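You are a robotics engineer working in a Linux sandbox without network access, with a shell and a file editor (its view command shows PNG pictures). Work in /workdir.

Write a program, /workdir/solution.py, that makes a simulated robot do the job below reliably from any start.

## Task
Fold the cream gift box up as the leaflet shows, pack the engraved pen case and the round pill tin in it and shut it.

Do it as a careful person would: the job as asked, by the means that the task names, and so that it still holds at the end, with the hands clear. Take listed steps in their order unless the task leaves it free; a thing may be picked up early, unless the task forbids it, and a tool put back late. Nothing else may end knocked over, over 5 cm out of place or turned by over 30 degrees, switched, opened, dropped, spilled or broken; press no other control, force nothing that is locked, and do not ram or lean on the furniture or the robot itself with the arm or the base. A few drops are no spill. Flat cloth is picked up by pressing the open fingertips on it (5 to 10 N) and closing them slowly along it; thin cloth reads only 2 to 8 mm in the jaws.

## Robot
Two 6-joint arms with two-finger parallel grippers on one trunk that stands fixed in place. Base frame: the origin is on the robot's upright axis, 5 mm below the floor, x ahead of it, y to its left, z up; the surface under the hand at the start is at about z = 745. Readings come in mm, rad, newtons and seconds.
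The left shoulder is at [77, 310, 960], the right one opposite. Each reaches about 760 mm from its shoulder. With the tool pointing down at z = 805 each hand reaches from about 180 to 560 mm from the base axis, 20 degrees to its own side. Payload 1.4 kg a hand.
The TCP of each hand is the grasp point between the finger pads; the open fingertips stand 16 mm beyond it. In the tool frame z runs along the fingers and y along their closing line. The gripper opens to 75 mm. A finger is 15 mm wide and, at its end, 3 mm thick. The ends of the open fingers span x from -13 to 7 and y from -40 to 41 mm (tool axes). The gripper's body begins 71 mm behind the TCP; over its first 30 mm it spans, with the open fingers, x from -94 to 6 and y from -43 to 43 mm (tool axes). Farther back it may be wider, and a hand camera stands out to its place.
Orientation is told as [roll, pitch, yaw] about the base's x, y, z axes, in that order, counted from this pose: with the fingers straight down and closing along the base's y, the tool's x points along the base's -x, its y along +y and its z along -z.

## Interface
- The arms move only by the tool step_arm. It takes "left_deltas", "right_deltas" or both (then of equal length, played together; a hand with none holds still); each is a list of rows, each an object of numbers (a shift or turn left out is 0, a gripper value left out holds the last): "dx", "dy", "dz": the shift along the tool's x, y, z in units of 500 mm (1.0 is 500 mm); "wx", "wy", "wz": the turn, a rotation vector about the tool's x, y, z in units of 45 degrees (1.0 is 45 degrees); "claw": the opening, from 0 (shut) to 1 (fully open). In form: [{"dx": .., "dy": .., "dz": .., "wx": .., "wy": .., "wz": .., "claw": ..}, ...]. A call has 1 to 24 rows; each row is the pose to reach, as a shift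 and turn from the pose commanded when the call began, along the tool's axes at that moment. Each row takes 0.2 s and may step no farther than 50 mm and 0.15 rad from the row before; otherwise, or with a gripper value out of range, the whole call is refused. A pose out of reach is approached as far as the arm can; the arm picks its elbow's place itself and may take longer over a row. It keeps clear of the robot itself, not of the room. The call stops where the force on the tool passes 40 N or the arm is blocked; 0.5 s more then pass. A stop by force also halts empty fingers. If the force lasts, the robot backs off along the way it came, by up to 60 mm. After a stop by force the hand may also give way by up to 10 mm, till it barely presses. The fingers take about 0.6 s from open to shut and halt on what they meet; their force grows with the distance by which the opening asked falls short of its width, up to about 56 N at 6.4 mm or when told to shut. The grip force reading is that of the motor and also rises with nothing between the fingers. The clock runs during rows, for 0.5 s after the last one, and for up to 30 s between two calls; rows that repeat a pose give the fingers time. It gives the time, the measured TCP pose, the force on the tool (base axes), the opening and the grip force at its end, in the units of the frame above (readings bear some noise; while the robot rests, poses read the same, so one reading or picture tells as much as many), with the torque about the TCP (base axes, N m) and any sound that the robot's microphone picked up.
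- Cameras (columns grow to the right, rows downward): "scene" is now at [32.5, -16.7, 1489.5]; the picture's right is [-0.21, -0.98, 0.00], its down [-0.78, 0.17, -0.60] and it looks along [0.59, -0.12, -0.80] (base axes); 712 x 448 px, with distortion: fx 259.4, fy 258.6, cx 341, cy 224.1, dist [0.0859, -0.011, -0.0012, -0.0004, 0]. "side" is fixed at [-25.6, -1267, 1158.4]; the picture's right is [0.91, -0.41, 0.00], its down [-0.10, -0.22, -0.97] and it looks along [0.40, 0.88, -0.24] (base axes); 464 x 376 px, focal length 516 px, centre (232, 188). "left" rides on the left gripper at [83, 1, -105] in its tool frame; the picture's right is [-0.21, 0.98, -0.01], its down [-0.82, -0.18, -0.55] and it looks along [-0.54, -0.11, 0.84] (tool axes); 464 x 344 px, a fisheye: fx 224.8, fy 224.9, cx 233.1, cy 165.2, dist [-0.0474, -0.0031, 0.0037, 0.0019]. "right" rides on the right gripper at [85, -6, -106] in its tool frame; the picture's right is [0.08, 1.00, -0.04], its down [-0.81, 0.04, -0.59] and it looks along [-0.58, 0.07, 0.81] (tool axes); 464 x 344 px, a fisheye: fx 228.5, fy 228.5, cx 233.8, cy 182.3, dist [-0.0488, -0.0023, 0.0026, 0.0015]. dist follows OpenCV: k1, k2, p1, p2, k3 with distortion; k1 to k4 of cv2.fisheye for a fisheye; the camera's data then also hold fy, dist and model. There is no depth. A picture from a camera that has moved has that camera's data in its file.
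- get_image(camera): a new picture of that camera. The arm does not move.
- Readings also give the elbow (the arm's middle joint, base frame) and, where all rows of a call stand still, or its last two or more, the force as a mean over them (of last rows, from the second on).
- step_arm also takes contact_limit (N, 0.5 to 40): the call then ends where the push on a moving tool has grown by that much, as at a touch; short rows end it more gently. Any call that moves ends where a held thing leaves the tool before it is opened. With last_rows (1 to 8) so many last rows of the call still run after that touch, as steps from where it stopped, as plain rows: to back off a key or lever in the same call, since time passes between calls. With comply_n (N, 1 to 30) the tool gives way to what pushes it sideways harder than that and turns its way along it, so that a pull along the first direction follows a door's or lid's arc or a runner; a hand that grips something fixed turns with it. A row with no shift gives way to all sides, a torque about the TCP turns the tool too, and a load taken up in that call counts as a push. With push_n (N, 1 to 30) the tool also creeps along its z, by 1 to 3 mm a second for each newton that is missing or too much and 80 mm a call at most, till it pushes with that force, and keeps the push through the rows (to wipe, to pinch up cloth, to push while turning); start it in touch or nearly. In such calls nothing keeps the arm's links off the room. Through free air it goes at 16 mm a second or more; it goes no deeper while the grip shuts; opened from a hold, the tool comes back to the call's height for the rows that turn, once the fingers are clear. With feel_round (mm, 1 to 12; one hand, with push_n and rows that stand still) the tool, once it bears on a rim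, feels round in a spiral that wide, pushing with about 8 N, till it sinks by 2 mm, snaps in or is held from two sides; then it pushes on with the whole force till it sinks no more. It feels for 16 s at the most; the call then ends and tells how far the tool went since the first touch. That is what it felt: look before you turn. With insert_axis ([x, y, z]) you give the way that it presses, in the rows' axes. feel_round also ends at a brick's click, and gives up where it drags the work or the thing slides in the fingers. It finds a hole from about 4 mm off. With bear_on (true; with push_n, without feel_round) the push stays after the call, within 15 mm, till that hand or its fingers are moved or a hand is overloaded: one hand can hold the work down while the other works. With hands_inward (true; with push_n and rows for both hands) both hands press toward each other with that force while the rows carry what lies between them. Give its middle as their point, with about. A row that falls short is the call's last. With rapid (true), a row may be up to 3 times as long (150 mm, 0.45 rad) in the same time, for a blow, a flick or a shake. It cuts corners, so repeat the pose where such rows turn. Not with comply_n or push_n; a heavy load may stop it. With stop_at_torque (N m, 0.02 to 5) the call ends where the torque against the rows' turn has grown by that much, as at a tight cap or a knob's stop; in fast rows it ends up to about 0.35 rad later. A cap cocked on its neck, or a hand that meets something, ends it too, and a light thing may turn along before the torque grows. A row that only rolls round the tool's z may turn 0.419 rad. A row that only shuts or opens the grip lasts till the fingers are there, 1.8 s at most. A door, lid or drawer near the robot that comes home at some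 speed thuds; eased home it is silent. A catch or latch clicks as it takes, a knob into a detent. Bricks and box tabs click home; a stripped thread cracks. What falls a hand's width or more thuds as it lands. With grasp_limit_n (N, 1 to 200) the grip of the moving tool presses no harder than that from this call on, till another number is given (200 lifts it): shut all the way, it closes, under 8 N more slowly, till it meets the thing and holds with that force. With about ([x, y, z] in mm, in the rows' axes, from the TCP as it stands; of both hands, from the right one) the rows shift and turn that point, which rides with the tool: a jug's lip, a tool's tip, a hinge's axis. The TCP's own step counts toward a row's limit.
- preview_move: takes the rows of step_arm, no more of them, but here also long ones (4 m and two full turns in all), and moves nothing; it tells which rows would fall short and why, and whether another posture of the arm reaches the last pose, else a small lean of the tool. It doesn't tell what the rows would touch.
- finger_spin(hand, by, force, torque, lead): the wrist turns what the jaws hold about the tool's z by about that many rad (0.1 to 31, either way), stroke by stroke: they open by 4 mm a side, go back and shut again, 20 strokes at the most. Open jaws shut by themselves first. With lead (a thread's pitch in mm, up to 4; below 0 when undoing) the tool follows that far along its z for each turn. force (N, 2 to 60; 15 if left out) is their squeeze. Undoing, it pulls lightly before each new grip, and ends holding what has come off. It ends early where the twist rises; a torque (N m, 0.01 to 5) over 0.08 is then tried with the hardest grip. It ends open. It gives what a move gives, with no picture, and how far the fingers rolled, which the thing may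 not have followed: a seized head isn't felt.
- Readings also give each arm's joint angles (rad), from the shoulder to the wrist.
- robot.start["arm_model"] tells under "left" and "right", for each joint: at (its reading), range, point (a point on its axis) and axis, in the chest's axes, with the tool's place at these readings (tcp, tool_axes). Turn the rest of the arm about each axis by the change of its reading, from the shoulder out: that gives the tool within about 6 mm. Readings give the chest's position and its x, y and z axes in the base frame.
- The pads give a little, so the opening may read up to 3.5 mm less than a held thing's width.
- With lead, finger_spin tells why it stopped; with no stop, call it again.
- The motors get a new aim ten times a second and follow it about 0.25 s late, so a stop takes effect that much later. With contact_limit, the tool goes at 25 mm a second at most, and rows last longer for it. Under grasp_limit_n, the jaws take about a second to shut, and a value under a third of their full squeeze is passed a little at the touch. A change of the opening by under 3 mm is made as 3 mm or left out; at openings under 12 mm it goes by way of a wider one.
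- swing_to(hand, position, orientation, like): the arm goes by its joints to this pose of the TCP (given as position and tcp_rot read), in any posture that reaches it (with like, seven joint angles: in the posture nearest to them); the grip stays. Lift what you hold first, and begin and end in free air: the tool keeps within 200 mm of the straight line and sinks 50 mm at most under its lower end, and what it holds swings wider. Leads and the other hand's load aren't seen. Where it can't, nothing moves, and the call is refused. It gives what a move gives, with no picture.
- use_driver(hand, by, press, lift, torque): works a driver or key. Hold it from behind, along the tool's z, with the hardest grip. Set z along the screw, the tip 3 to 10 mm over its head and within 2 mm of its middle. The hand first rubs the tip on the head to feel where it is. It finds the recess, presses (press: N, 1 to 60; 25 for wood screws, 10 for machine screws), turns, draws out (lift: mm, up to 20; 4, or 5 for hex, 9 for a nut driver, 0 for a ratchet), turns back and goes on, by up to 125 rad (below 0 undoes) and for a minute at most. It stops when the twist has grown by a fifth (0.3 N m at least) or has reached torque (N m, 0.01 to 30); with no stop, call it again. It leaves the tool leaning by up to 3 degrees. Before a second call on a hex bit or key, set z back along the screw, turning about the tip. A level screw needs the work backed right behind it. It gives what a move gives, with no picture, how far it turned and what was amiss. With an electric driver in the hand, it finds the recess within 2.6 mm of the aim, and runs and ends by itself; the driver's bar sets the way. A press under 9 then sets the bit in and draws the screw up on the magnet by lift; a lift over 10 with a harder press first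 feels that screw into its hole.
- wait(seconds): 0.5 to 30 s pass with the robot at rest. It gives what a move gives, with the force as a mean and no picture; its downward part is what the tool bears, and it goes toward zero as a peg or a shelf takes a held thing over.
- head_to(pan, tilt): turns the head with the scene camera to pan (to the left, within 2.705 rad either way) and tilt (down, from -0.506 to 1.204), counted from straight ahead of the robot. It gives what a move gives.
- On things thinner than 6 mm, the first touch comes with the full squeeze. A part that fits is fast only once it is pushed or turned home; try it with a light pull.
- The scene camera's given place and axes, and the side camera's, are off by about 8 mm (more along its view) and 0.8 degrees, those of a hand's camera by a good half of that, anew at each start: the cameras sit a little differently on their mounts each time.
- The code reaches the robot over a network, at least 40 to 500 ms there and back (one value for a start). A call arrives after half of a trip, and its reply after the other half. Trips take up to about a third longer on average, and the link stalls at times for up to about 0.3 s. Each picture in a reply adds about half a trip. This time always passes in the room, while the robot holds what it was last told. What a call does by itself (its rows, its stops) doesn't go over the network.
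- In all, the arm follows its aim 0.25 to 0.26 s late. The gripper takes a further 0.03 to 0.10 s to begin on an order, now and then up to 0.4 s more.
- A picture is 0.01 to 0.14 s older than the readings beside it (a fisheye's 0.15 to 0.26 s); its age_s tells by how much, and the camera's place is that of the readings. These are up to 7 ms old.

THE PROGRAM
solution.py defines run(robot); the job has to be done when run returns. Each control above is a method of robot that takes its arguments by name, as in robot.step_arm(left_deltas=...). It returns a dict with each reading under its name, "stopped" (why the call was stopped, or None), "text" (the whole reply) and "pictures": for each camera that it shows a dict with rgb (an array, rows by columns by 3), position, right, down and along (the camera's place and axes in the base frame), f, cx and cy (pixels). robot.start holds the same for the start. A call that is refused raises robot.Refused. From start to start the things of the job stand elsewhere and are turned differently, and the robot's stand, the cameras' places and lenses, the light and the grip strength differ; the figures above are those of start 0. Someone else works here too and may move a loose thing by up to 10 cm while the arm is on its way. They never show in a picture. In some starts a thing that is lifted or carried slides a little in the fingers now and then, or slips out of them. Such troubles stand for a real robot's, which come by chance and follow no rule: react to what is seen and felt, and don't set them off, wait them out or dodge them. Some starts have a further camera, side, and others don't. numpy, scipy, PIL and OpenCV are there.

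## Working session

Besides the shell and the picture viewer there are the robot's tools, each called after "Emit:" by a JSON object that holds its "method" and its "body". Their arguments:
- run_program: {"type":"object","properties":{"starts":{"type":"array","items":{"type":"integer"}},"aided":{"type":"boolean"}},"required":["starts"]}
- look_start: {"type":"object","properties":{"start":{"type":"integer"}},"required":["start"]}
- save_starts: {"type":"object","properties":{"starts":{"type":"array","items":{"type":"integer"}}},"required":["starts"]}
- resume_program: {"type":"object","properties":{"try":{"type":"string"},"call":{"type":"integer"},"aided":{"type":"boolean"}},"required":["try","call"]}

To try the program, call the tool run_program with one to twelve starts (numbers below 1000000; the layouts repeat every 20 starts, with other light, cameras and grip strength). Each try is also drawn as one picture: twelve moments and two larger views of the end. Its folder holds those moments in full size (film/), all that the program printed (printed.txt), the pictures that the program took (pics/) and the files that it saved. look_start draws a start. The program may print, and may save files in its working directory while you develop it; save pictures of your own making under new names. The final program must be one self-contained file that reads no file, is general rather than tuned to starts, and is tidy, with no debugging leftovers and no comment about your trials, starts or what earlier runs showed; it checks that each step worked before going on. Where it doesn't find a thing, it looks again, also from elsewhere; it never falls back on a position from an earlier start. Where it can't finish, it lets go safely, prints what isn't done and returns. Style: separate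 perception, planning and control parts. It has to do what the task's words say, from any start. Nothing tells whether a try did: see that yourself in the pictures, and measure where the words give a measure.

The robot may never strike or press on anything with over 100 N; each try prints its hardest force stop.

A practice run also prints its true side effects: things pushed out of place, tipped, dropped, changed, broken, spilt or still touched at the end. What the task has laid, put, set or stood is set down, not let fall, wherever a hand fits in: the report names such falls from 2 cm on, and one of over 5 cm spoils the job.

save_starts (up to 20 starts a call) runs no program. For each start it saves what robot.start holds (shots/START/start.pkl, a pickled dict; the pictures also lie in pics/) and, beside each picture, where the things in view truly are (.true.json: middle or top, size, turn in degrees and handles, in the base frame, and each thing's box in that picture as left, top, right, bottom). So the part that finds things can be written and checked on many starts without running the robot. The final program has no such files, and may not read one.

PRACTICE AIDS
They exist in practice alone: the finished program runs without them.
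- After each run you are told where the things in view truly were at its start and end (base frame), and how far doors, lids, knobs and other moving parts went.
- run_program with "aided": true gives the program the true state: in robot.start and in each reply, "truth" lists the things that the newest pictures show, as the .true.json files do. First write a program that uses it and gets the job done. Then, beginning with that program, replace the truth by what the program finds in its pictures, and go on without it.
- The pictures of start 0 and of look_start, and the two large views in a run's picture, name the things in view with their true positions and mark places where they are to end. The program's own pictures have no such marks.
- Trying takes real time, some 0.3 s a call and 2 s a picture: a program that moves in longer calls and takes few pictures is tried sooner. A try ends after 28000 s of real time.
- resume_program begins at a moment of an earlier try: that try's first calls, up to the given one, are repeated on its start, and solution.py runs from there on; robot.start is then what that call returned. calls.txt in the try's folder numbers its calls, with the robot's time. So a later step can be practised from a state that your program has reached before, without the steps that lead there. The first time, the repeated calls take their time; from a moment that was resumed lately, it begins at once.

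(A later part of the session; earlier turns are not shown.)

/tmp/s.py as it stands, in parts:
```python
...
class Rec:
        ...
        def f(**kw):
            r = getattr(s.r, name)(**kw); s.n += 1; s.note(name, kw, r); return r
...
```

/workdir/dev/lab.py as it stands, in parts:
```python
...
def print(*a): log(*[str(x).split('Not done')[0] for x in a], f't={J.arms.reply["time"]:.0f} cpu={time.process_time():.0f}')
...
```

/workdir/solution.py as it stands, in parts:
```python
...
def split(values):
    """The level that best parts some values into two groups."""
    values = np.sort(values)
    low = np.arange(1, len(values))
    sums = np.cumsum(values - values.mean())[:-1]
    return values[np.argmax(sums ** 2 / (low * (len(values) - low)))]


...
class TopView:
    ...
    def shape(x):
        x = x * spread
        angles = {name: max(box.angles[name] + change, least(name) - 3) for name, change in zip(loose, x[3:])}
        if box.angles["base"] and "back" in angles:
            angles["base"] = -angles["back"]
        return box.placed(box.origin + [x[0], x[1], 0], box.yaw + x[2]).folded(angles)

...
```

View /tmp/a.png

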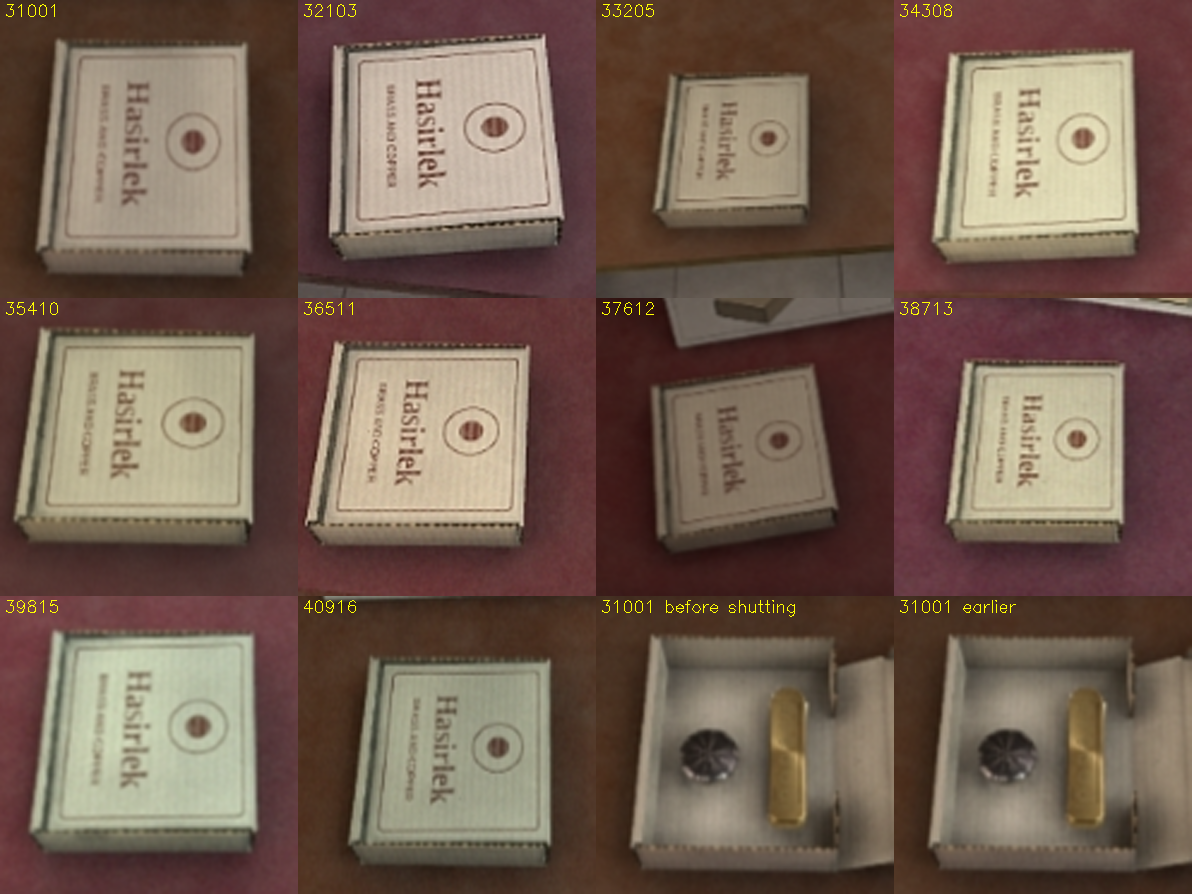

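View /workdir/runs/086_start31001/film.png

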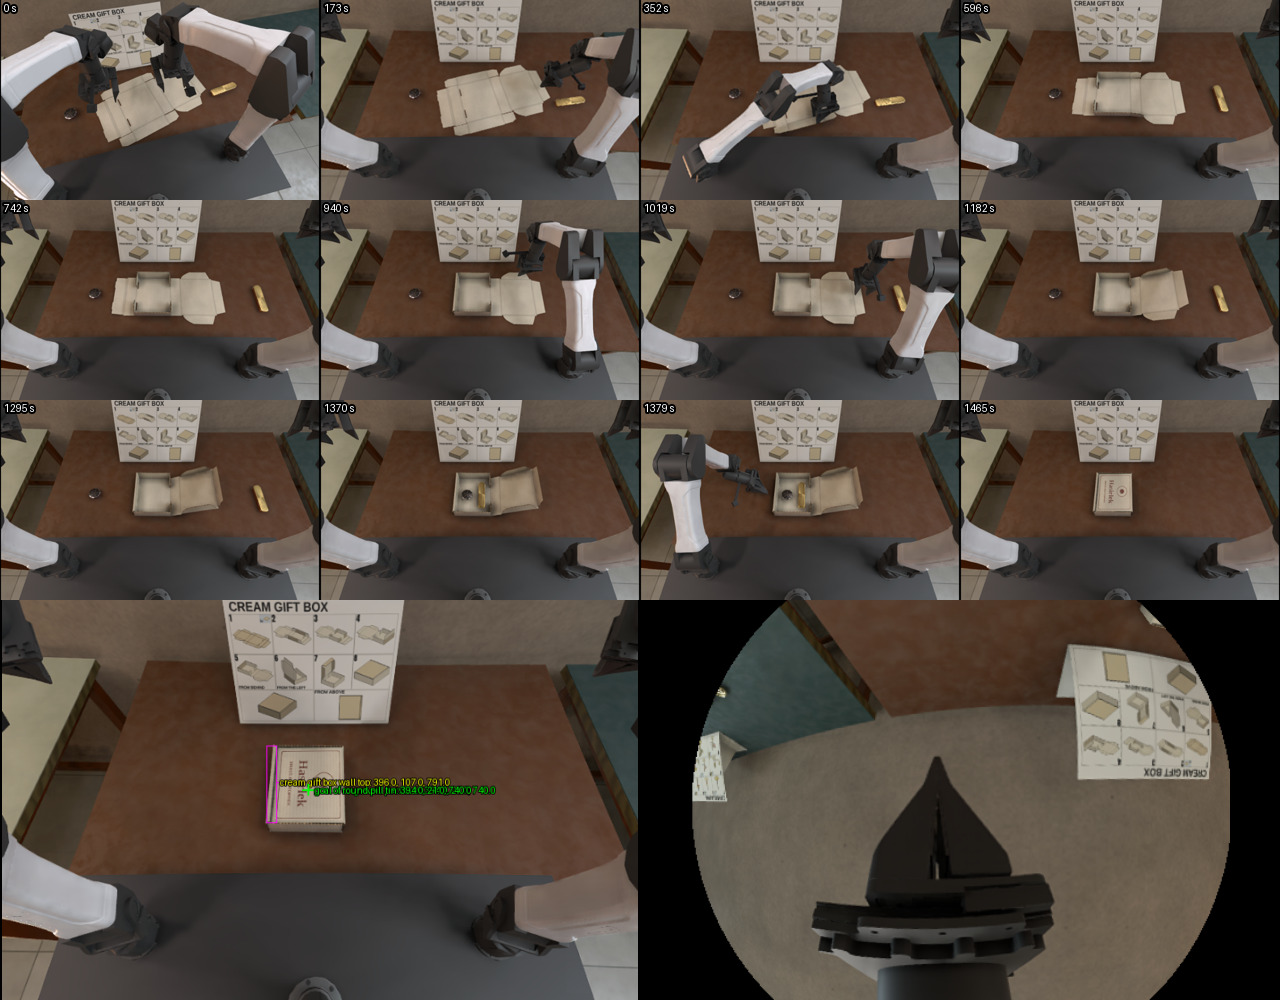

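```bash
cd /workdir && sed -n 2015,2135p solution.py && sed -n 2285,2331p solution.py
```

```text
        """A light grip lets the card slide till the crease is at the fingertips; the full one then sharpens it."""
        self.pinch(work, hold, 18)

    def drag(self, *strokes):
        """Slides the flat blank along the table under the fingertips of both hands."""
        self.hover(strokes[0])
        start, goal, ways = strokes[0].shapes[0], strokes[0].shapes[-1], {}
        for stroke in strokes:
            way = [stroke.key(start.toward(goal, share), 10) for share in np.linspace(0, 1, 8)]
            pulled = [aim.but(push=aim.push + 3.5 * unit(aim.tip - before.tip)) for before, aim in zip(way, way[1:])]
            ways[stroke.hand] = [way[0].relaxed(), way[0], *pulled, way[-1], way[-1].relaxed(), stroke.aims[-1]]
        self.arms.move(ways, step=6)
        self.leave(*strokes)

    def shut(self, closer, tucker):
        """One hand bends the lid over and holds the back wall up; the other tucks the flap in and presses down."""
        arms, box = self.arms, self.world.box
        _, ajar, _, low = tucking(box)

        def both(closing, bending):
            arms.move({closer.hand: closing, tucker.hand: bending}, step=8)

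        self.hover(closer)
        both(closer.aims[1], tucker.backing(0, 3))
        both(closer.lifting + [closer.key(closer.upright, 2)], tucker.backing(0.5, 3))
        both([closer.key(closed(box, min(max(lid, box.angles["lid"]), ajar)), 3, 0.5) for lid in (10, 25, 40, ajar)],
             [tucker.backing(force) for force in (3, 3, 2.5, 1.5)])
        both(closer.key(closed(box, ajar), 2, -1), tucker.approach)
        if not any(self.tuck(closer, tucker, depth) for depth in (2, 7, 12)):
            both(closer.aims[-1], tucker.approach[1])
            raise Stopped("the flap doesn't go in")
        holding = closed(box, ajar, None, 88)
        both(closer.key(holding, 0, 1), tucker.pressing(low + 5, 2.5, arms.aim[tucker.hand].gap))
        both(closer.key(holding, 0, 0.5), [tucker.pressing(90, 3)] + [tucker.pressing(90, 8)] * 5)
        both(closer.aims[-1], [tucker.pressing(90, 0), tucker.aims[-1]])
        self.leave(closer, tucker)

    def tuck(self, closer, tucker, depth):
        """Bends the flap in and lowers the lid; tells whether the flap has got behind the front wall."""
        arms, box = self.arms, self.world.box
        _, ajar, high, low = tucking(box)
        extra, front = dict.fromkeys(HANDS, 0.0), box.rot[:, 1]

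        def bend(lid, flap):
            """Brings lid and flap to their angles, adding the push that was lacking so far; tells the miss."""
            share = np.interp(flap, (52, 104), (0, 1))
            back, force = 90 - 3.5 * share, 4.5 * share
            aims = {closer.hand: closer.key(closed(box, ajar, None, back), 0, force),
                    tucker.hand: tucker.key(closed(box, lid, flap, back), force, depth * share)}
            arms.move({hand: aim.but(push=aim.push + extra[hand] * front) for hand, aim in aims.items()}, step=8)
            for hand in HANDS:
                extra[hand] = np.clip(extra[hand] + 0.7 * arms.shortfall(hand) @ front, -4, 4)
            return ((arms.at(tucker.hand).tip - aims[tucker.hand].tip) @ box.rot)[1:].max()

        bend(ajar - 8, 52)
        misses = [bend(high, flap) for flap in (52, 72, 90, 104, 104)]
        if misses[-1] < 8 and all(bend(lid, 105) < 7 for lid in np.linspace(high, low, 5)[1:]):
            return True
        for lid, flap in ((high, 100), (high, 52), (ajar - 8, 52)):
            bend(lid, flap)
        return False

    def move_thing(self, stroke):
        """Carries a thing to its goal; if the way is blocked, it is put back where it was."""
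        arms, hand = self.arms, stroke.hand
        take, lifted, *carried, put, away = stroke.aims[1:]

        def carry(way, down):
            for aims, step in ((way, 15), ([down], 8)):
                if abs(arms.gap(hand) - lifted.gap) > 11:
                    raise Stopped("the thing is not between the fingers")
                arms.move({hand: [aim.but(gap=0) for aim in aims]}, step=step, rest=1)
            if arms.at(hand).tip[2] > down.tip[2] + 28:
                raise Stopped("the thing doesn't come down")

        arms.move({hand: take}, step=10)
        arms.move({hand: take.but(gap=0)}, rest=4, grasp_limit_n=30)
        try:
            carry([lifted, *carried], put)
        except Stopped:
            here = arms.at(hand)
            carry([here.but(tip=[*here.tip[:2], lifted.tip[2]]), lifted], take)
            raise
        wide = arms.gap(hand) + 13
        arms.move({hand: [aim.but(gap=wide) for aim in (put, put, put, away)]}, step=12, grasp_limit_n=self.FULL_GRIP)
        self.leave(stroke)


# ======================================================================================
# The job
# ======================================================================================

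class Job:
    """Takes the leaflet's steps in their order and looks after each whether it worked."""

    def __init__(self, robot):
        self.world, self.arms = World(), Arms(robot)
        self.eyes = Eyes(robot, self.arms, self.world)
        self.planner = Planner(self.arms.models, self.world)
        self.hands = Hands(self.arms, self.planner, self.world)
        self.stages = {"finding the blank and the things": self.survey,
                       "raising the sides": self.raise_sides,
                       "turning the ears in": self.turn_ears,
                       "rolling the front wall in": self.lock_front,
                       "folding the lid's wings and flap": self.fold_lid,
                       "packing the pen case and the pill tin": self.pack,
                       "shutting the lid": self.shut}

    def angle(self, name):
        return self.world.box.angles[name]

    @staticmethod
    def until(done, tries, complaint, enough=None):
        """Counts tries until something is done; after the last one, it has to be good enough at least."""
        for attempt in range(tries):
            if done():
                return
            yield attempt
        if not (enough or done)():
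            raise Failed(complaint)

                self.do(partial(to_fold_on_lid, name, most + 3 * attempt), self.hands.hook, {name: rest}, attempt)
                for retry in self.until(lambda: self.angle("base") > -8, 3, "the box stays tipped up"):
                    self.do(to_level, self.hands.level, {"base": 0}, retry)

    def pack(self):
        for step in [partial(to_put_in, name, self.world.things[name]) for name in THINGS] + [to_shut]:
            self.arrange(step)
        for name in [*THINGS] * 2:
            self.find_thing(name)
            for attempt in self.until(lambda: packed(self.world.things[name], self.world.box), 8,
                                      f"the {name} is not in the box"):
                self.move_thing(name, [seat(name, self.world.box)], attempt)

    def shut(self):
        def is_shut():
            return self.world.box.slope("lid") > 172 and self.angle("flap") > 78

        down, *ajar = (dict(zip(("back", "lid", "flap"), row))
                       for row in ((88, 93, 86), (87, 80, 95), (80, 45, 55), (83, 50, 0)))
        for attempt in self.until(is_shut, 4, "the lid doesn't stay shut"):
            self.do(to_shut, self.hands.shut, down, attempt, ajar)
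            self.eyes.track(self.world.box, [down, *ajar], [*self.look_aslant()])

    def look_aslant(self):
        for hand in HANDS:
            aim = self.planner.side_view(hand)
            try:
                if aim:
                    self.hands.go(hand, aim)
                    yield self.eyes.box_view(hand)
                    self.hands.park(hand)
            except Stopped:
                self.hands.let_go()


def run(robot):
    job = Job(robot)
    remaining = list(job.stages)
    try:
        while remaining:
            job.stages[remaining[0]]()
            remaining.pop(0)
    except (Failed, Stopped, robot.Refused, ValueError, LookupError, cv2.error) as trouble:
        job.hands.let_go()
        print(f"Stopped because {trouble}. Not done: {'; '.join(remaining)}.")
    else:
        print("The box is folded, packed and shut.")
```

```bash
cd /workdir/runs && for d in 08[56]_start*; do echo -n "$d "; ls $d/pics/*.png | sed 's/.*_//; s/.png//' | cut -c1-2 | sed 's/sc/./; s/le/L/; s/ri/R/; s/si/x/' | tr -d '\n'; echo; done
```

```text
085_start21006 LR.x.LLLLLLLLLLLLLLRRRRRRRRRRRRRR..............................................R...L......LR.
085_start22104 LR.x.LLLLLLLLLLLLLLRRRRRRRRRRRRRR.........R.....................................................R...L......LR.
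085_start23214 LR.x.LLLLLLLLLLLLLLRRRRRRRRRRRRRR.....................L.....................................R..R...L......LR.
085_start24318 LR.x.LLLLLLLLLLLLLLRRRRRRRRRRRRRR....................................................R..R...L......LR.
085_start25402 LR.x.LLLLLLLLLLLLLLRRRRRRRRRRRRRR..................................................R...L......LR.
085_start26507 LR.x.LLLLLLLLLLLLLLRRRRRRRRRRRRRR.......................R...............................R..R..R...L...L......LR.
085_start27609 LR.x.LLLLLLLLLLLLLLRRRRRRRRRRRRRR............................................................R..R...L......LR.
085_start28717 LR.x.LLLLLLLLLLLLLLRRRRRRRRRRRRRR..................................................R...L......LR...LR.
085_start29819 LR.x.LLLLLLLLLLLLLLRRRRRRRRRRRRRR.........................................L.............................R...L......LR.
085_start30900 LR.x.LLLLLLLLLLLLLLRRRRRRRRRRRRRR........................................................R...L......LR.
086_start31001 LR.x.LLLLLLLLLLLLLLRRRRRRRRRRRRRR.............R.................................R...L......LR.
086_start32103 LR.x.LLLLLLLLLLLLLLRRRRRRRRRRRRRR.......R...........................................R...L......LR.
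086_start33205 LR.x.LLLLLLLLLLLLLLRRRRRRRRRRRRRR............................................................R...L......LR.
086_start34308 LR.x.LLLLLLLLLLLLLLRRRRRRRRRRRRRR.......................................R.......................R...L......LR.
086_start35410 LR.x.LLLLLLLLLLLLLLRRRRRRRRRRRRRR..................................................R...L......LR.
086_start36511 LR.x.LLLLLLLLLLLLLLRRRRRRRRRRRRRR................................................R...L......LR.
086_start37612 LR.x.LLLLLLLLLLLLLLRRRRRRRRRRRRRR....................................................R...L......LR.
086_start38713 LR.x.LLLLLLLLLLLLLLRRRRRRRRRRRRRR................................................R...L......LR.
086_start39815 LR.x.LLLLLLLLLLLLLLRRRRRRRRRRRRRR....................................................R...L......LR.
086_start40916 LR.x.LLLLLLLLLLLLLLRRRRRRRRRRRRRR....................................................R..R...L......LR.
```

```bash
cd /workdir && grep -n "def move_thing" solution.py && sed -n "$(grep -n 'def move_thing' solution.py | tail -1 | cut -d: -f1),+32p" solution.py; cd runs; python3 - <<'E'
import glob,cv2,numpy as np
rows=[]
for d in ('085_start23214','085_start24318','085_start26507','085_start27609','086_start40916'):
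    fs=sorted(glob.glob(d+'/pics/*.png'))
    idx=[i for i,f in enumerate(fs) if f.endswith('right.png') and i>75 and i<len(fs)-4]
    i=idx[0]
    ims=[]
    for k in (i-1,i,i+1,i+3):
        im=cv2.imread(fs[k]); h,w=im.shape[:2]
        if 'scene' in fs[k]: im=im[h//2-130:h//2+130,w//2-200:w//2+250]
        im=cv2.resize(im,(int(im.shape[1]*220/im.shape[0]),220))
        im=cv2.resize(im,(380 if 'scene' in fs[k] else 297,220))
        cv2.putText(im,d[9:]+' '+fs[k].split('/')[-1],(4,16),0,0.5,(0,255,255),1); ims.append(im)
    rows.append(np.hstack(ims))
cv2.imwrite('/tmp/b.png',np.vstack(rows))
E
```

```text
2077:    def move_thing(self, stroke):
2195:    def move_thing(self, name, goals, attempt):
    def move_thing(self, name, goals, attempt):
        """Takes a thing, after a close look at it, to the first of the goals that can be reached."""
        stroke, expected = self.planner.thing_move(name, goals, 3 * attempt), None
        if not stroke:
            raise Failed(f"the {name} is out of reach")
        try:
            self.hands.hover(stroke)
            if self.eyes.find_thing(name, stroke.hand, self.world.things[name]) or attempt > 1:
                stroke = stroke.redrawn(self.world.things[name])
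                self.hands.hover(stroke)
                expected = stroke.goal
                self.hands.move_thing(stroke)
            self.hands.park(stroke.hand)
        except Stopped:
            self.hands.let_go()
        self.find_thing(name, expected)
        self.eyes.track(self.world.box)

    def survey(self):
        self.hands.let_go()
        for _ in self.until(lambda: not self.world.doubt, 4, "the blank is not seen clearly"):
            if self.eyes.find_blank():
                views = [view for hand in HANDS for view in self.look_round(hand)]
                if not self.eyes.box_moved():
                    self.eyes.learn(views)
        self.arms.aim = {hand: self.arms.at(hand) for hand in HANDS}
        for name in THINGS:
            self.find_thing(name)

    def look_round(self, hand):
        for aim in self.planner.viewpoints(hand, 14):
            try:
                self.hands.go(hand, aim)
```

View /tmp/b.png

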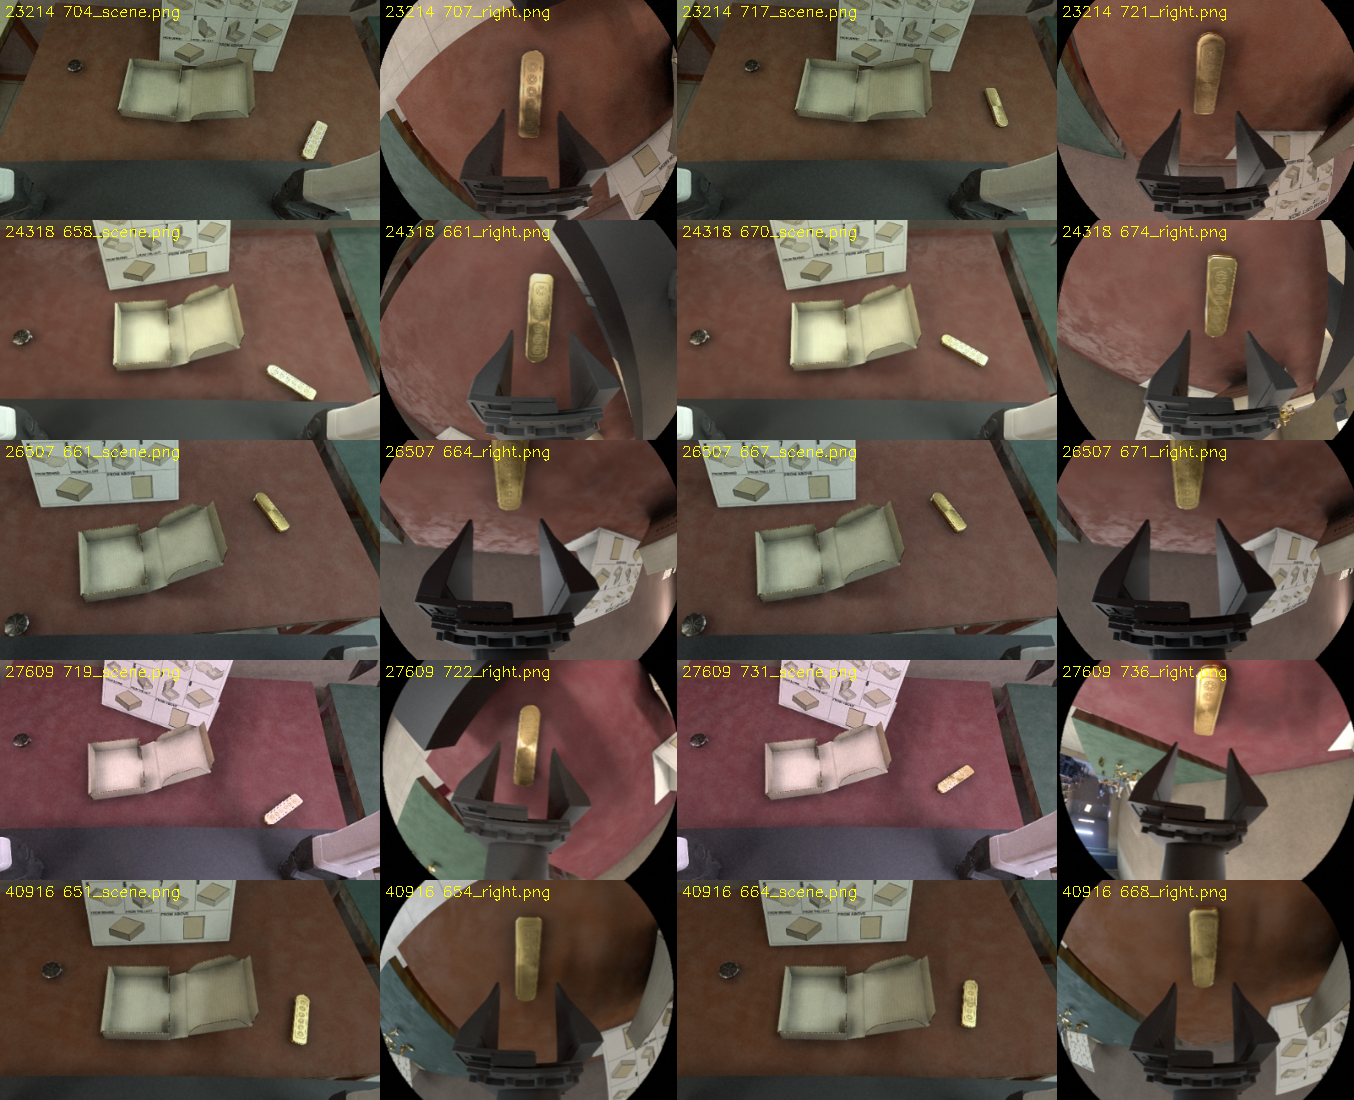

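```bash
cd /workdir/runs && for p in "085_start23214 704 735" "085_start24318 658 688" "085_start27609 719 750" "086_start40916 651 680" "085_start26507 685 712"; do set -- $p; echo "== $1"; awk -v a=$2 -v b=$3 '$1>=a && $1<=b {printf "%s:%s(%.1f) ", $1,$4,$2-t} {t=$2}' $1/calls.txt; echo; done; cd ..; sed -n 2140,2194p solution.py; sed -n "$(grep -n 'def thing_move' solution.py | cut -d: -f1),+22p" solution.py; sed -n "$(grep -n 'def let_go' solution.py | cut -d: -f1),+22p" solution.py
```

```text
== 085_start23214
704:get_image(0.0) 705:get_image(0.4) 706:get_image(0.7) 707:get_image(0.7) 708:step_arm(5.8) 709:step_arm(0.8) 710:get_image(0.0) 711:step_arm(5.6) 712:step_arm(2.1) 713:step_arm(5.7) 714:step_arm(4.8) 715:step_arm(2.5) 716:step_arm(5.5) 717:step_arm(2.3) 718:step_arm(1.0) 719:step_arm(2.1) 720:step_arm(1.2) 721:step_arm(0.9) 722:step_arm(0.9) 723:step_arm(0.8) 724:step_arm(1.3) 725:step_arm(0.8) 726:step_arm(0.7) 727:step_arm(0.8) 728:step_arm(2.0) 729:step_arm(2.4) 730:step_arm(3.0) 731:step_arm(5.4) 732:step_arm(1.4) 733:swing_to(0.8) 734:step_arm(4.3) 735:swing_to(0.8) 
== 085_start24318
658:get_image(0.3) 659:get_image(0.8) 660:get_image(1.0) 661:get_image(1.0) 662:step_arm(6.2) 663:step_arm(1.8) 664:get_image(0.2) 665:step_arm(5.9) 666:step_arm(2.4) 667:step_arm(5.6) 668:step_arm(3.6) 669:step_arm(2.6) 670:step_arm(5.6) 671:step_arm(2.9) 672:step_arm(1.2) 673:step_arm(2.2) 674:step_arm(1.2) 675:step_arm(1.2) 676:step_arm(1.2) 677:step_arm(0.9) 678:step_arm(1.0) 679:step_arm(1.1) 680:step_arm(1.0) 681:step_arm(1.0) 682:step_arm(2.0) 683:step_arm(2.6) 684:step_arm(3.2) 685:step_arm(5.6) 686:step_arm(2.2) 687:swing_to(1.0) 688:step_arm(4.7) 
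== 085_start27609
719:swing_to(1.1) 720:get_image(0.3) 721:get_image(0.8) 722:get_image(0.9) 723:get_image(0.9) 724:step_arm(6.0) 725:get_image(0.3) 726:step_arm(6.0) 727:step_arm(1.4) 728:step_arm(2.5) 729:step_arm(5.7) 730:step_arm(4.6) 731:step_arm(2.7) 732:step_arm(5.7) 733:step_arm(2.9) 734:step_arm(1.2) 735:step_arm(2.3) 736:step_arm(1.2) 737:step_arm(1.3) 738:step_arm(1.3) 739:step_arm(1.0) 740:step_arm(1.1) 741:step_arm(1.0) 742:step_arm(1.1) 743:step_arm(1.2) 744:step_arm(2.2) 745:step_arm(2.7) 746:step_arm(3.3) 747:step_arm(5.7) 748:step_arm(2.7) 749:swing_to(1.0) 750:step_arm(4.3) 
== 086_start40916
651:get_image(1.0) 652:get_image(0.9) 653:step_arm(6.2) 654:step_arm(1.0) 655:get_image(0.3) 656:step_arm(5.8) 657:step_arm(2.3) 658:step_arm(5.7) 659:step_arm(3.7) 660:step_arm(3.3) 661:step_arm(5.5) 662:step_arm(2.6) 663:step_arm(1.2) 664:step_arm(2.2) 665:step_arm(1.1) 666:step_arm(1.4) 667:step_arm(1.3) 668:step_arm(1.0) 669:step_arm(1.0) 670:step_arm(1.0) 671:step_arm(1.0) 672:step_arm(1.0) 673:step_arm(2.2) 674:step_arm(2.6) 675:step_arm(3.2) 676:step_arm(5.6) 677:step_arm(1.3) 678:swing_to(1.0) 679:step_arm(4.6) 680:swing_to(1.0) 
== 085_start26507
685:step_arm(2.2) 686:step_arm(5.4) 687:step_arm(3.4) 688:step_arm(2.4) 689:step_arm(5.4) 690:step_arm(2.6) 691:step_arm(0.9) 692:step_arm(2.0) 693:step_arm(1.0) 694:step_arm(0.9) 695:step_arm(1.0) 696:step_arm(0.8) 697:step_arm(0.7) 698:step_arm(0.9) 699:step_arm(0.8) 700:step_arm(0.7) 701:step_arm(1.8) 702:step_arm(2.4) 703:step_arm(3.0) 704:step_arm(5.4) 705:step_arm(1.5) 706:swing_to(0.8) 707:step_arm(4.1) 708:swing_to(0.8) 709:get_image(0.1) 710:step_arm(11.1) 711:wait(1.0) 712:get_image(0.1) 
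    def carry_out(self, strokes, perform, expected, mishaps=()):
        try:
            self.hands.hover(strokes[-1])
            if self.eyes.box_moved():
                self.hands.park(strokes[-1].hand)
                expected, mishaps = self.world.box, ()
            else:
                perform(*strokes)
        except Stopped:
            self.hands.let_go()
        self.eyes.track(expected, mishaps)

    def do(self, step, perform, outcome, attempt, mishaps=()):
        strokes = self.arrange(step, min(4 * attempt, 12))
        self.carry_out(strokes, perform, self.world.box.folded(outcome), mishaps)

    def arrange(self, step, vary=0):
        """The strokes for a step; the box is first moved to a better place if that is needed."""
        for wanted in (5, 2, 0, 0):
            strokes, margin = self.planner.choose(step(self.world.box), vary)
            if margin > wanted or not self.make_room(step, max(margin + 2, 0)):
                break
        else:
            strokes = self.planner.choose(step(self.world.box), vary)[0]
        if not strokes:
            raise Failed("there is no room for the hands")
        return strokes

    def make_room(self, step, wanted):
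        move = self.planner.rearrangement(step, wanted)
        if move is None:
            return False
        goal, transport, taken = move
        for name in THINGS:
            for attempt in self.until(lambda: not in_the_way(self.world.things[name], self.world.box, taken), 5,
                                      f"the {name} is in the way"):
                self.move_thing(name, self.planner.spare_spots(name, taken), attempt)
        strokes = self.planner.choose(transport(goal, self.world.box))[0]
        if strokes:
            self.carry_out(strokes, self.hands.drag if transport is to_drag else self.hands.pinch, goal)
        return True

    def find_thing(self, name, guess=None):
        guesses = [near for near in (guess, self.world.things.get(name)) if near]
        if any(self.eyes.find_thing(name, near=near) for near in (*guesses, None)):
            return
        self.world.things.pop(name, None)
        for hand, aim in self.planner.lookouts():
            self.hands.go(hand, aim)
            found = self.eyes.find_thing(name, hand)
            self.hands.park(hand)
            if found:
                return
        raise Failed(f"the {name} is nowhere to be seen")

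    def thing_move(self, name, goals, vary):
        """A stroke to the first goal within reach, or else to a place from which a goal is within reach."""
        def way(start, goal, wanted):
            strokes, margin = self.choose([to_move_thing(name, start, goal, self.world.box)], vary)
            return margin > wanted and strokes[0]

        def targets(wanted):
            yield from goals[::len(goals) // 15 + 1]
            yield from (stop for stop in self.spare_spots(name, self.world.box.balls)[:25 if wanted else None]
                        if goals and way(stop, goals[0], wanted))

        for wanted in (max(13 - vary, 1), 0):
            for target in targets(wanted):
                stroke = way(self.world.things[name], target, wanted)
                if stroke:
                    return stroke
        return None

    def lookouts(self):
        """Aims from which the hands' cameras overlook the table."""
        for y, hand in product((400, 150), HANDS):
            aim = Aim([340, y if hand == "left" else -y, self.world.box.origin[2] + 200], tilt(EY, -30) @ TOOL_DOWN)
            if self.rate(Stroke(hand, [(aim, self.world.box)])):
    def let_go(self):
        """Opens both hands, draws them out of whatever they touch and takes them away."""
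        arms = self.arms
        hands = sorted(HANDS, key=lambda hand: self.hold is not None and self.hold.hand == hand)
        for hand in hands:
            here = arms.at(hand)
            if self.world.box and here.tip[2] < self.world.box.origin[2] + 260:
                loose = here.but(gap=min(here.gap + (40 if self.hold else 16), OPENING) if here.gap > 1 else 0)
                ways = [[loose.moved(-out * here.rot[:, 2]), loose.moved(up * EZ - out * here.rot[:, 2])]
                        for out, up in ((35, 55), (15, 60), (35, 20), (0, 50), (0, 20))]
                way = next((way for way in ways if all(leeway(*arms.models[hand].joints(aim)) > 0 for aim in way)),
                           ways[-1])
                with suppress(Stopped):
                    self.braced(hand, [here, loose, loose], grasp_limit_n=self.FULL_GRIP)
                with suppress(Stopped):
                    self.braced(hand, way, step=10)
            self.hold = None
        for hand in hands * 2:
            with suppress(Stopped):
                self.park(hand)

    @contextmanager
    def holding(self, work, hold):
```

```bash
cd /workdir/runs && python3 - <<'E'
import glob
for d in sorted(glob.glob('08[56]_start*')):
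    fs=sorted(glob.glob(d+'/pics/*.png'))
    fs=[f.split('/')[-1] for f in fs if not f.split('/')[-1].startswith('000')]
    calls=[l.split() for l in open(d+'/calls.txt')]
    gi=[i for i,c in enumerate(calls) if c[3]=='get_image']
    print('==',d,len(fs),len(gi))
    if len(fs)!=len(gi): 
        n=min(len(fs),len(gi)); fs=fs[-n:]; gi=gi[-n:]
    for k,f in enumerate(fs):
        if k>31 and 'scene' not in f and k+1<len(fs) and 'scene' in fs[k+1] and 'scene' in fs[k-1]:
            seq=' '.join(f"{calls[i][3][:5]}({float(calls[i][1])-float(calls[i-1][1]):.1f})" for i in range(gi[k]+1,gi[k+1]))
            print('   ',f,'call',calls[gi[k]][0],seq)
E
cmp ../solution.py ../dev/final.py && cmp ../solution.py 086_start40916/solution.py && cmp ../solution.py 085_start21006/solution.py && echo "solution unchanged"
```

```text
== 085_start21006 89 89
    622_right.png call 578 step_(2.9) step_(2.7) step_(5.5) step_(4.2) step_(4.7) step_(2.9) step_(5.6) swing(0.8) swing(0.9)
    637_left.png call 593 step_(1.2) step_(2.3) step_(2.7) step_(5.4) step_(1.9) step_(2.6) step_(3.1) step_(5.5) step_(1.6) swing(0.9) swing(0.8)
== 085_start22104 106 106
    220_right.png call 187 step_(1.8) step_(2.4) step_(3.4) step_(4.0) step_(1.7) step_(3.3) step_(3.9) swing(1.2) swing(1.0)
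    734_right.png call 692 step_(1.7) step_(2.7) step_(3.4) step_(5.9) step_(5.9) step_(2.1) step_(5.1) step_(3.2) step_(5.8) swing(1.2) swing(1.0)
    752_left.png call 710 step_(1.6) step_(2.6) step_(3.1) step_(5.8) step_(1.1) step_(3.1) step_(3.5) step_(5.7) step_(2.0) swing(1.1) swing(1.1)
== 085_start23214 105 105
    339_left.png call 301 step_(2.2) step_(2.8) step_(4.0) step_(1.3) step_(3.0) step_(4.8) swing(0.8) swing(0.7)
    707_right.png call 665 step_(1.3) step_(2.0) step_(2.7) step_(3.2) step_(1.4) step_(2.8) step_(4.0) swing(0.7) swing(0.8)
    721_right.png call 679 step_(2.7) step_(3.0) step_(5.4) step_(5.3) step_(4.8) step_(2.8) step_(5.0) swing(0.8) swing(0.7)
    736_left.png call 694 step_(2.4) step_(3.0) step_(5.5) step_(1.0) step_(2.6) step_(2.9) step_(5.4) swing(0.8) swing(0.8)
== 085_start24318 98 98
    661_right.png call 618 step_(3.0) step_(3.2) step_(3.0) step_(1.6) step_(3.0) step_(5.0) swing(1.0) swing(1.0)
    674_right.png call 631 step_(1.7) step_(2.2) step_(3.3) step_(5.6) step_(4.1) step_(5.2) step_(3.0) step_(5.6) swing(1.1) swing(1.1)
    690_left.png call 647 step_(2.7) step_(2.8) step_(5.6) step_(2.2) step_(3.0) step_(3.2) step_(5.8) step_(0.9) swing(1.0) swing(1.0)
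== 085_start25402 93 93
    642_right.png call 600 step_(1.5) step_(2.2) step_(3.1) step_(5.7) step_(3.3) step_(4.7) step_(3.1) step_(5.7) step_(1.7) swing(0.9) swing(1.0)
    660_left.png call 618 step_(1.4) step_(2.4) step_(3.2) step_(5.6) step_(2.8) step_(3.4) step_(5.6) step_(1.2) swing(1.0) swing(1.0)
== 085_start26507 108 108
    348_right.png call 310 step_(1.5) step_(1.9) step_(3.0) step_(2.8) step_(1.3) step_(3.0) step_(3.8) swing(0.8) swing(0.7)
    664_right.png call 622 step_(4.7) swing(0.8)
    671_right.png call 629 step_(4.7) swing(0.7)
    678_right.png call 636 step_(2.4) step_(2.9) step_(5.4) step_(4.6) step_(5.0) step_(2.9) step_(5.4) step_(1.2) swing(0.7) swing(0.8)
    694_left.png call 652 step_(2.5) step_(4.5) step_(1.2) step_(2.5) step_(3.8) swing(0.8) swing(0.8) swing(0.7) swing(0.8)
    709_left.png call 667 step_(1.1) step_(2.0) step_(2.7) step_(5.2) step_(2.8) step_(3.2) step_(4.1) swing(0.8) swing(0.8)
== 085_start27609 106 106
    722_right.png call 679 step_(3.0) step_(3.2) step_(3.1) step_(1.7) step_(3.2) step_(3.9) swing(1.1) swing(1.0)
    736_right.png call 693 step_(2.7) step_(3.3) step_(5.7) step_(5.3) step_(5.0) step_(3.3) step_(5.7) step_(2.7) swing(1.0) swing(1.1)
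    752_left.png call 709 step_(2.6) step_(3.1) step_(5.7) step_(2.2) step_(3.1) step_(3.3) step_(5.7) step_(1.2) swing(1.1) swing(1.1)
== 085_start28717 98 98
    672_right.png call 630 step_(1.2) step_(2.0) step_(2.8) step_(5.4) step_(1.2) step_(2.8) step_(2.8) step_(5.2) swing(0.8) swing(0.7)
    688_left.png call 646 step_(2.2) step_(2.8) step_(5.4) step_(4.6) step_(4.8) step_(3.0) step_(5.4) step_(1.2) swing(0.7) swing(0.8)
== 085_start29819 114 114
    539_left.png call 496 step_(2.7) step_(3.1) step_(4.9) step_(1.6) step_(3.1) step_(5.3) swing(0.9) swing(0.9)
    780_right.png call 737 step_(2.6) step_(3.3) step_(5.5) step_(5.5) step_(2.2) step_(5.1) step_(3.1) step_(5.5) step_(1.3) swing(0.9) swing(0.9)
    797_left.png call 754 step_(1.5) step_(2.3) step_(2.8) step_(5.4) step_(2.7) step_(3.1) step_(5.5) step_(0.9) swing(0.9) swing(1.0)
== 085_start30900 99 99
    694_right.png call 650 step_(1.4) step_(2.2) step_(3.0) step_(5.6) step_(5.5) step_(1.1) step_(4.8) step_(3.1) step_(5.6) step_(0.8) swing(0.9) swing(1.0)
    712_left.png call 668 step_(2.6) step_(2.9) step_(5.6) step_(0.9) step_(2.9) step_(3.5) step_(5.6) step_(1.7) swing(0.9) swing(0.9)
== 086_start31001 90 90
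    268_right.png call 234 step_(2.4) step_(3.0) step_(4.4) step_(1.4) step_(2.9) step_(3.4) swing(0.8) swing(0.7)
    621_right.png call 579 step_(2.7) step_(2.9) step_(5.4) step_(5.0) step_(4.8) step_(2.7) step_(5.2) swing(0.7) swing(0.8)
    637_left.png call 595 step_(1.1) step_(1.9) step_(2.8) step_(5.4) step_(0.7) step_(2.6) step_(3.0) step_(5.4) step_(0.9) swing(0.8) swing(0.7)
== 086_start32103 94 94
    196_right.png call 164 step_(1.4) step_(2.3) step_(3.1) step_(4.1) step_(1.4) step_(3.1) step_(3.9) swing(0.9) swing(0.8)
    650_right.png call 606 step_(1.4) step_(2.1) step_(3.1) step_(5.5) step_(5.5) step_(1.4) step_(4.7) step_(3.1) step_(5.3) swing(0.9) swing(0.8)
    667_left.png call 623 step_(1.2) step_(2.3) step_(2.9) step_(5.5) step_(0.8) step_(2.9) step_(3.1) step_(5.1) swing(0.9) swing(0.8)
== 086_start33205 103 103
    706_right.png call 663 step_(2.1) step_(2.3) step_(2.8) step_(5.4) step_(4.7) step_(4.8) step_(3.1) step_(5.4) step_(2.3) swing(0.8) swing(0.8)
    723_left.png call 680 step_(2.5) step_(2.9) step_(5.4) step_(1.5) step_(2.6) step_(3.2) step_(5.3) swing(0.8) swing(0.8)
== 086_start34308 106 106
    529_right.png call 487 step_(1.5) step_(2.0) step_(3.0) step_(3.3) step_(1.4) step_(2.9) step_(3.5) swing(0.8) swing(0.9)
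    735_right.png call 692 step_(2.6) step_(3.0) step_(5.5) step_(4.2) step_(4.7) step_(2.9) step_(5.5) step_(1.4) swing(0.9) swing(0.8)
    751_left.png call 708 step_(2.5) step_(2.9) step_(5.4) step_(1.1) step_(2.6) step_(3.3) step_(5.5) step_(2.2) swing(0.9) swing(0.8)
== 086_start35410 93 93
    644_right.png call 599 step_(3.1) step_(3.4) step_(5.8) step_(4.5) step_(5.0) step_(3.4) step_(5.8) swing(1.1) swing(1.1)
    660_left.png call 615 step_(3.0) step_(3.3) step_(5.9) step_(2.1) step_(3.0) step_(4.1) step_(5.9) swing(1.1) swing(1.3)
== 086_start36511 91 91
    640_right.png call 596 step_(1.5) step_(2.1) step_(3.0) step_(5.5) step_(4.7) step_(4.8) step_(2.9) step_(5.6) step_(1.5) swing(1.0) swing(0.9)
    657_left.png call 613 step_(3.3) step_(2.3) step_(2.8) step_(5.1) step_(2.7) step_(3.2) step_(5.6) step_(1.3) swing(0.9) swing(1.0)
== 086_start37612 95 95
    683_right.png call 639 step_(1.6) step_(2.1) step_(3.2) step_(5.6) step_(4.3) step_(4.8) step_(3.0) step_(5.6) step_(1.3) swing(1.0) swing(0.9)
    700_left.png call 656 step_(2.9) step_(2.9) step_(5.6) step_(1.5) step_(2.8) step_(3.1) step_(5.5) swing(1.0) swing(0.9)
== 086_start38713 91 91
    628_right.png call 585 step_(1.3) step_(2.0) step_(3.0) step_(5.5) step_(3.8) step_(5.0) step_(2.9) step_(5.5) step_(0.8) swing(0.8) swing(0.8)
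    645_left.png call 602 step_(2.5) step_(3.0) step_(5.5) step_(1.1) step_(2.9) step_(3.2) step_(5.4) step_(1.0) swing(0.8) swing(0.8)
== 086_start39815 95 95
    667_right.png call 624 step_(3.0) step_(3.2) step_(5.6) step_(5.2) step_(4.8) step_(3.6) step_(5.6) step_(1.0) swing(1.0) swing(1.0)
    683_left.png call 640 step_(2.6) step_(3.0) step_(5.6) step_(1.2) step_(2.7) step_(3.5) step_(5.4) swing(1.0) swing(0.9)
== 086_start40916 98 98
    654_right.png call 610 step_(1.6) step_(2.2) step_(3.3) step_(2.1) step_(1.5) step_(3.0) step_(3.6) swing(1.1) swing(1.0)
    668_right.png call 624 step_(3.0) step_(3.1) step_(5.6) step_(3.5) step_(5.1) step_(3.1) step_(5.7) swing(0.9) swing(1.0)
    683_left.png call 639 step_(2.7) step_(3.1) step_(5.6) step_(2.7) step_(3.4) step_(5.6) step_(1.3) swing(0.9) swing(1.1)
solution unchanged
```

```bash
cd /workdir/runs && python3 - <<'E'
import glob,cv2,numpy as np
def tile(f):
    im=cv2.imread(f); h,w=im.shape[:2]
    if 'scene' in f: im=im[max(h//2-140,0):h//2+160,max(w//2-240,0):w//2+160]
    im=cv2.resize(im,(380,285)); cv2.putText(im,f.split('/')[0][9:]+' '+f.split('/')[-1],(4,16),0,0.5,(0,255,255),1); return im
a=sorted(glob.glob('085_start26507/pics/*.png')); i=[k for k,f in enumerate(a) if '694_left' in f][0]
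b=sorted(glob.glob('085_start28717/pics/*.png'))
cv2.imwrite('/tmp/c.png',np.vstack([np.hstack([tile(a[k]) for k in (i-1,i,i+1,i+5)]),np.hstack([tile(b[k]) for k in (-8,-6,-3,-1)])]))
E
```

```text
(no output)
```

View /tmp/c.png

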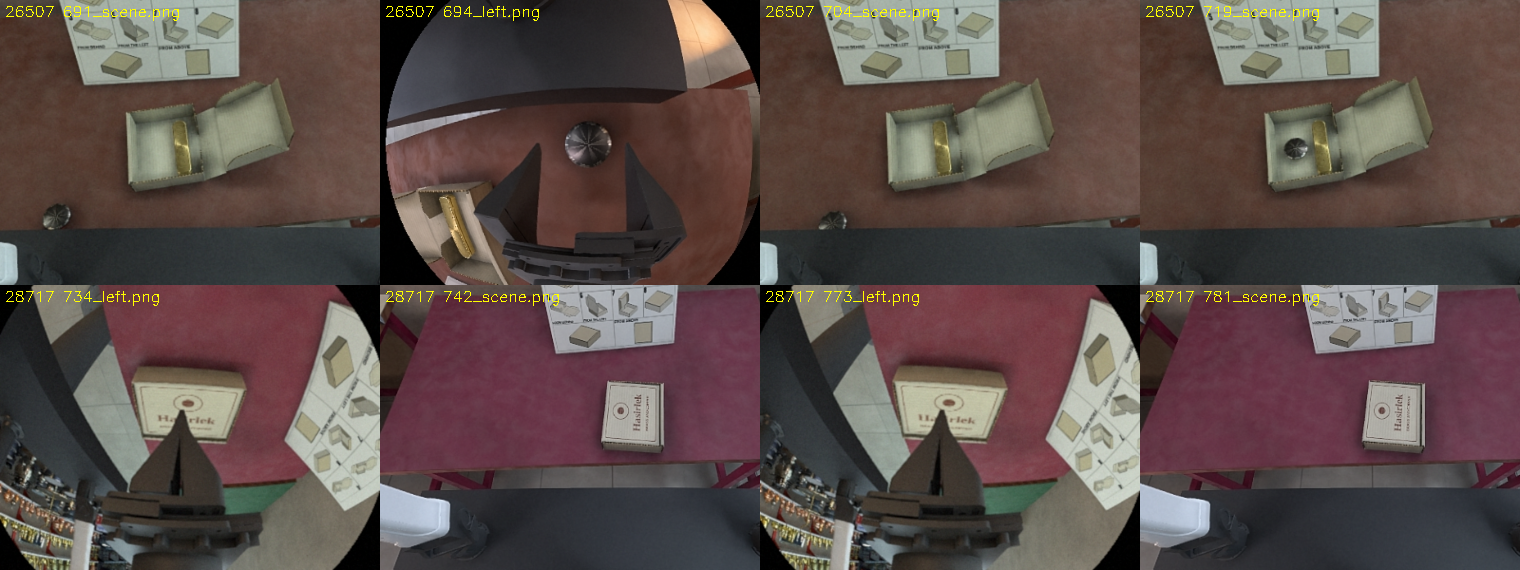

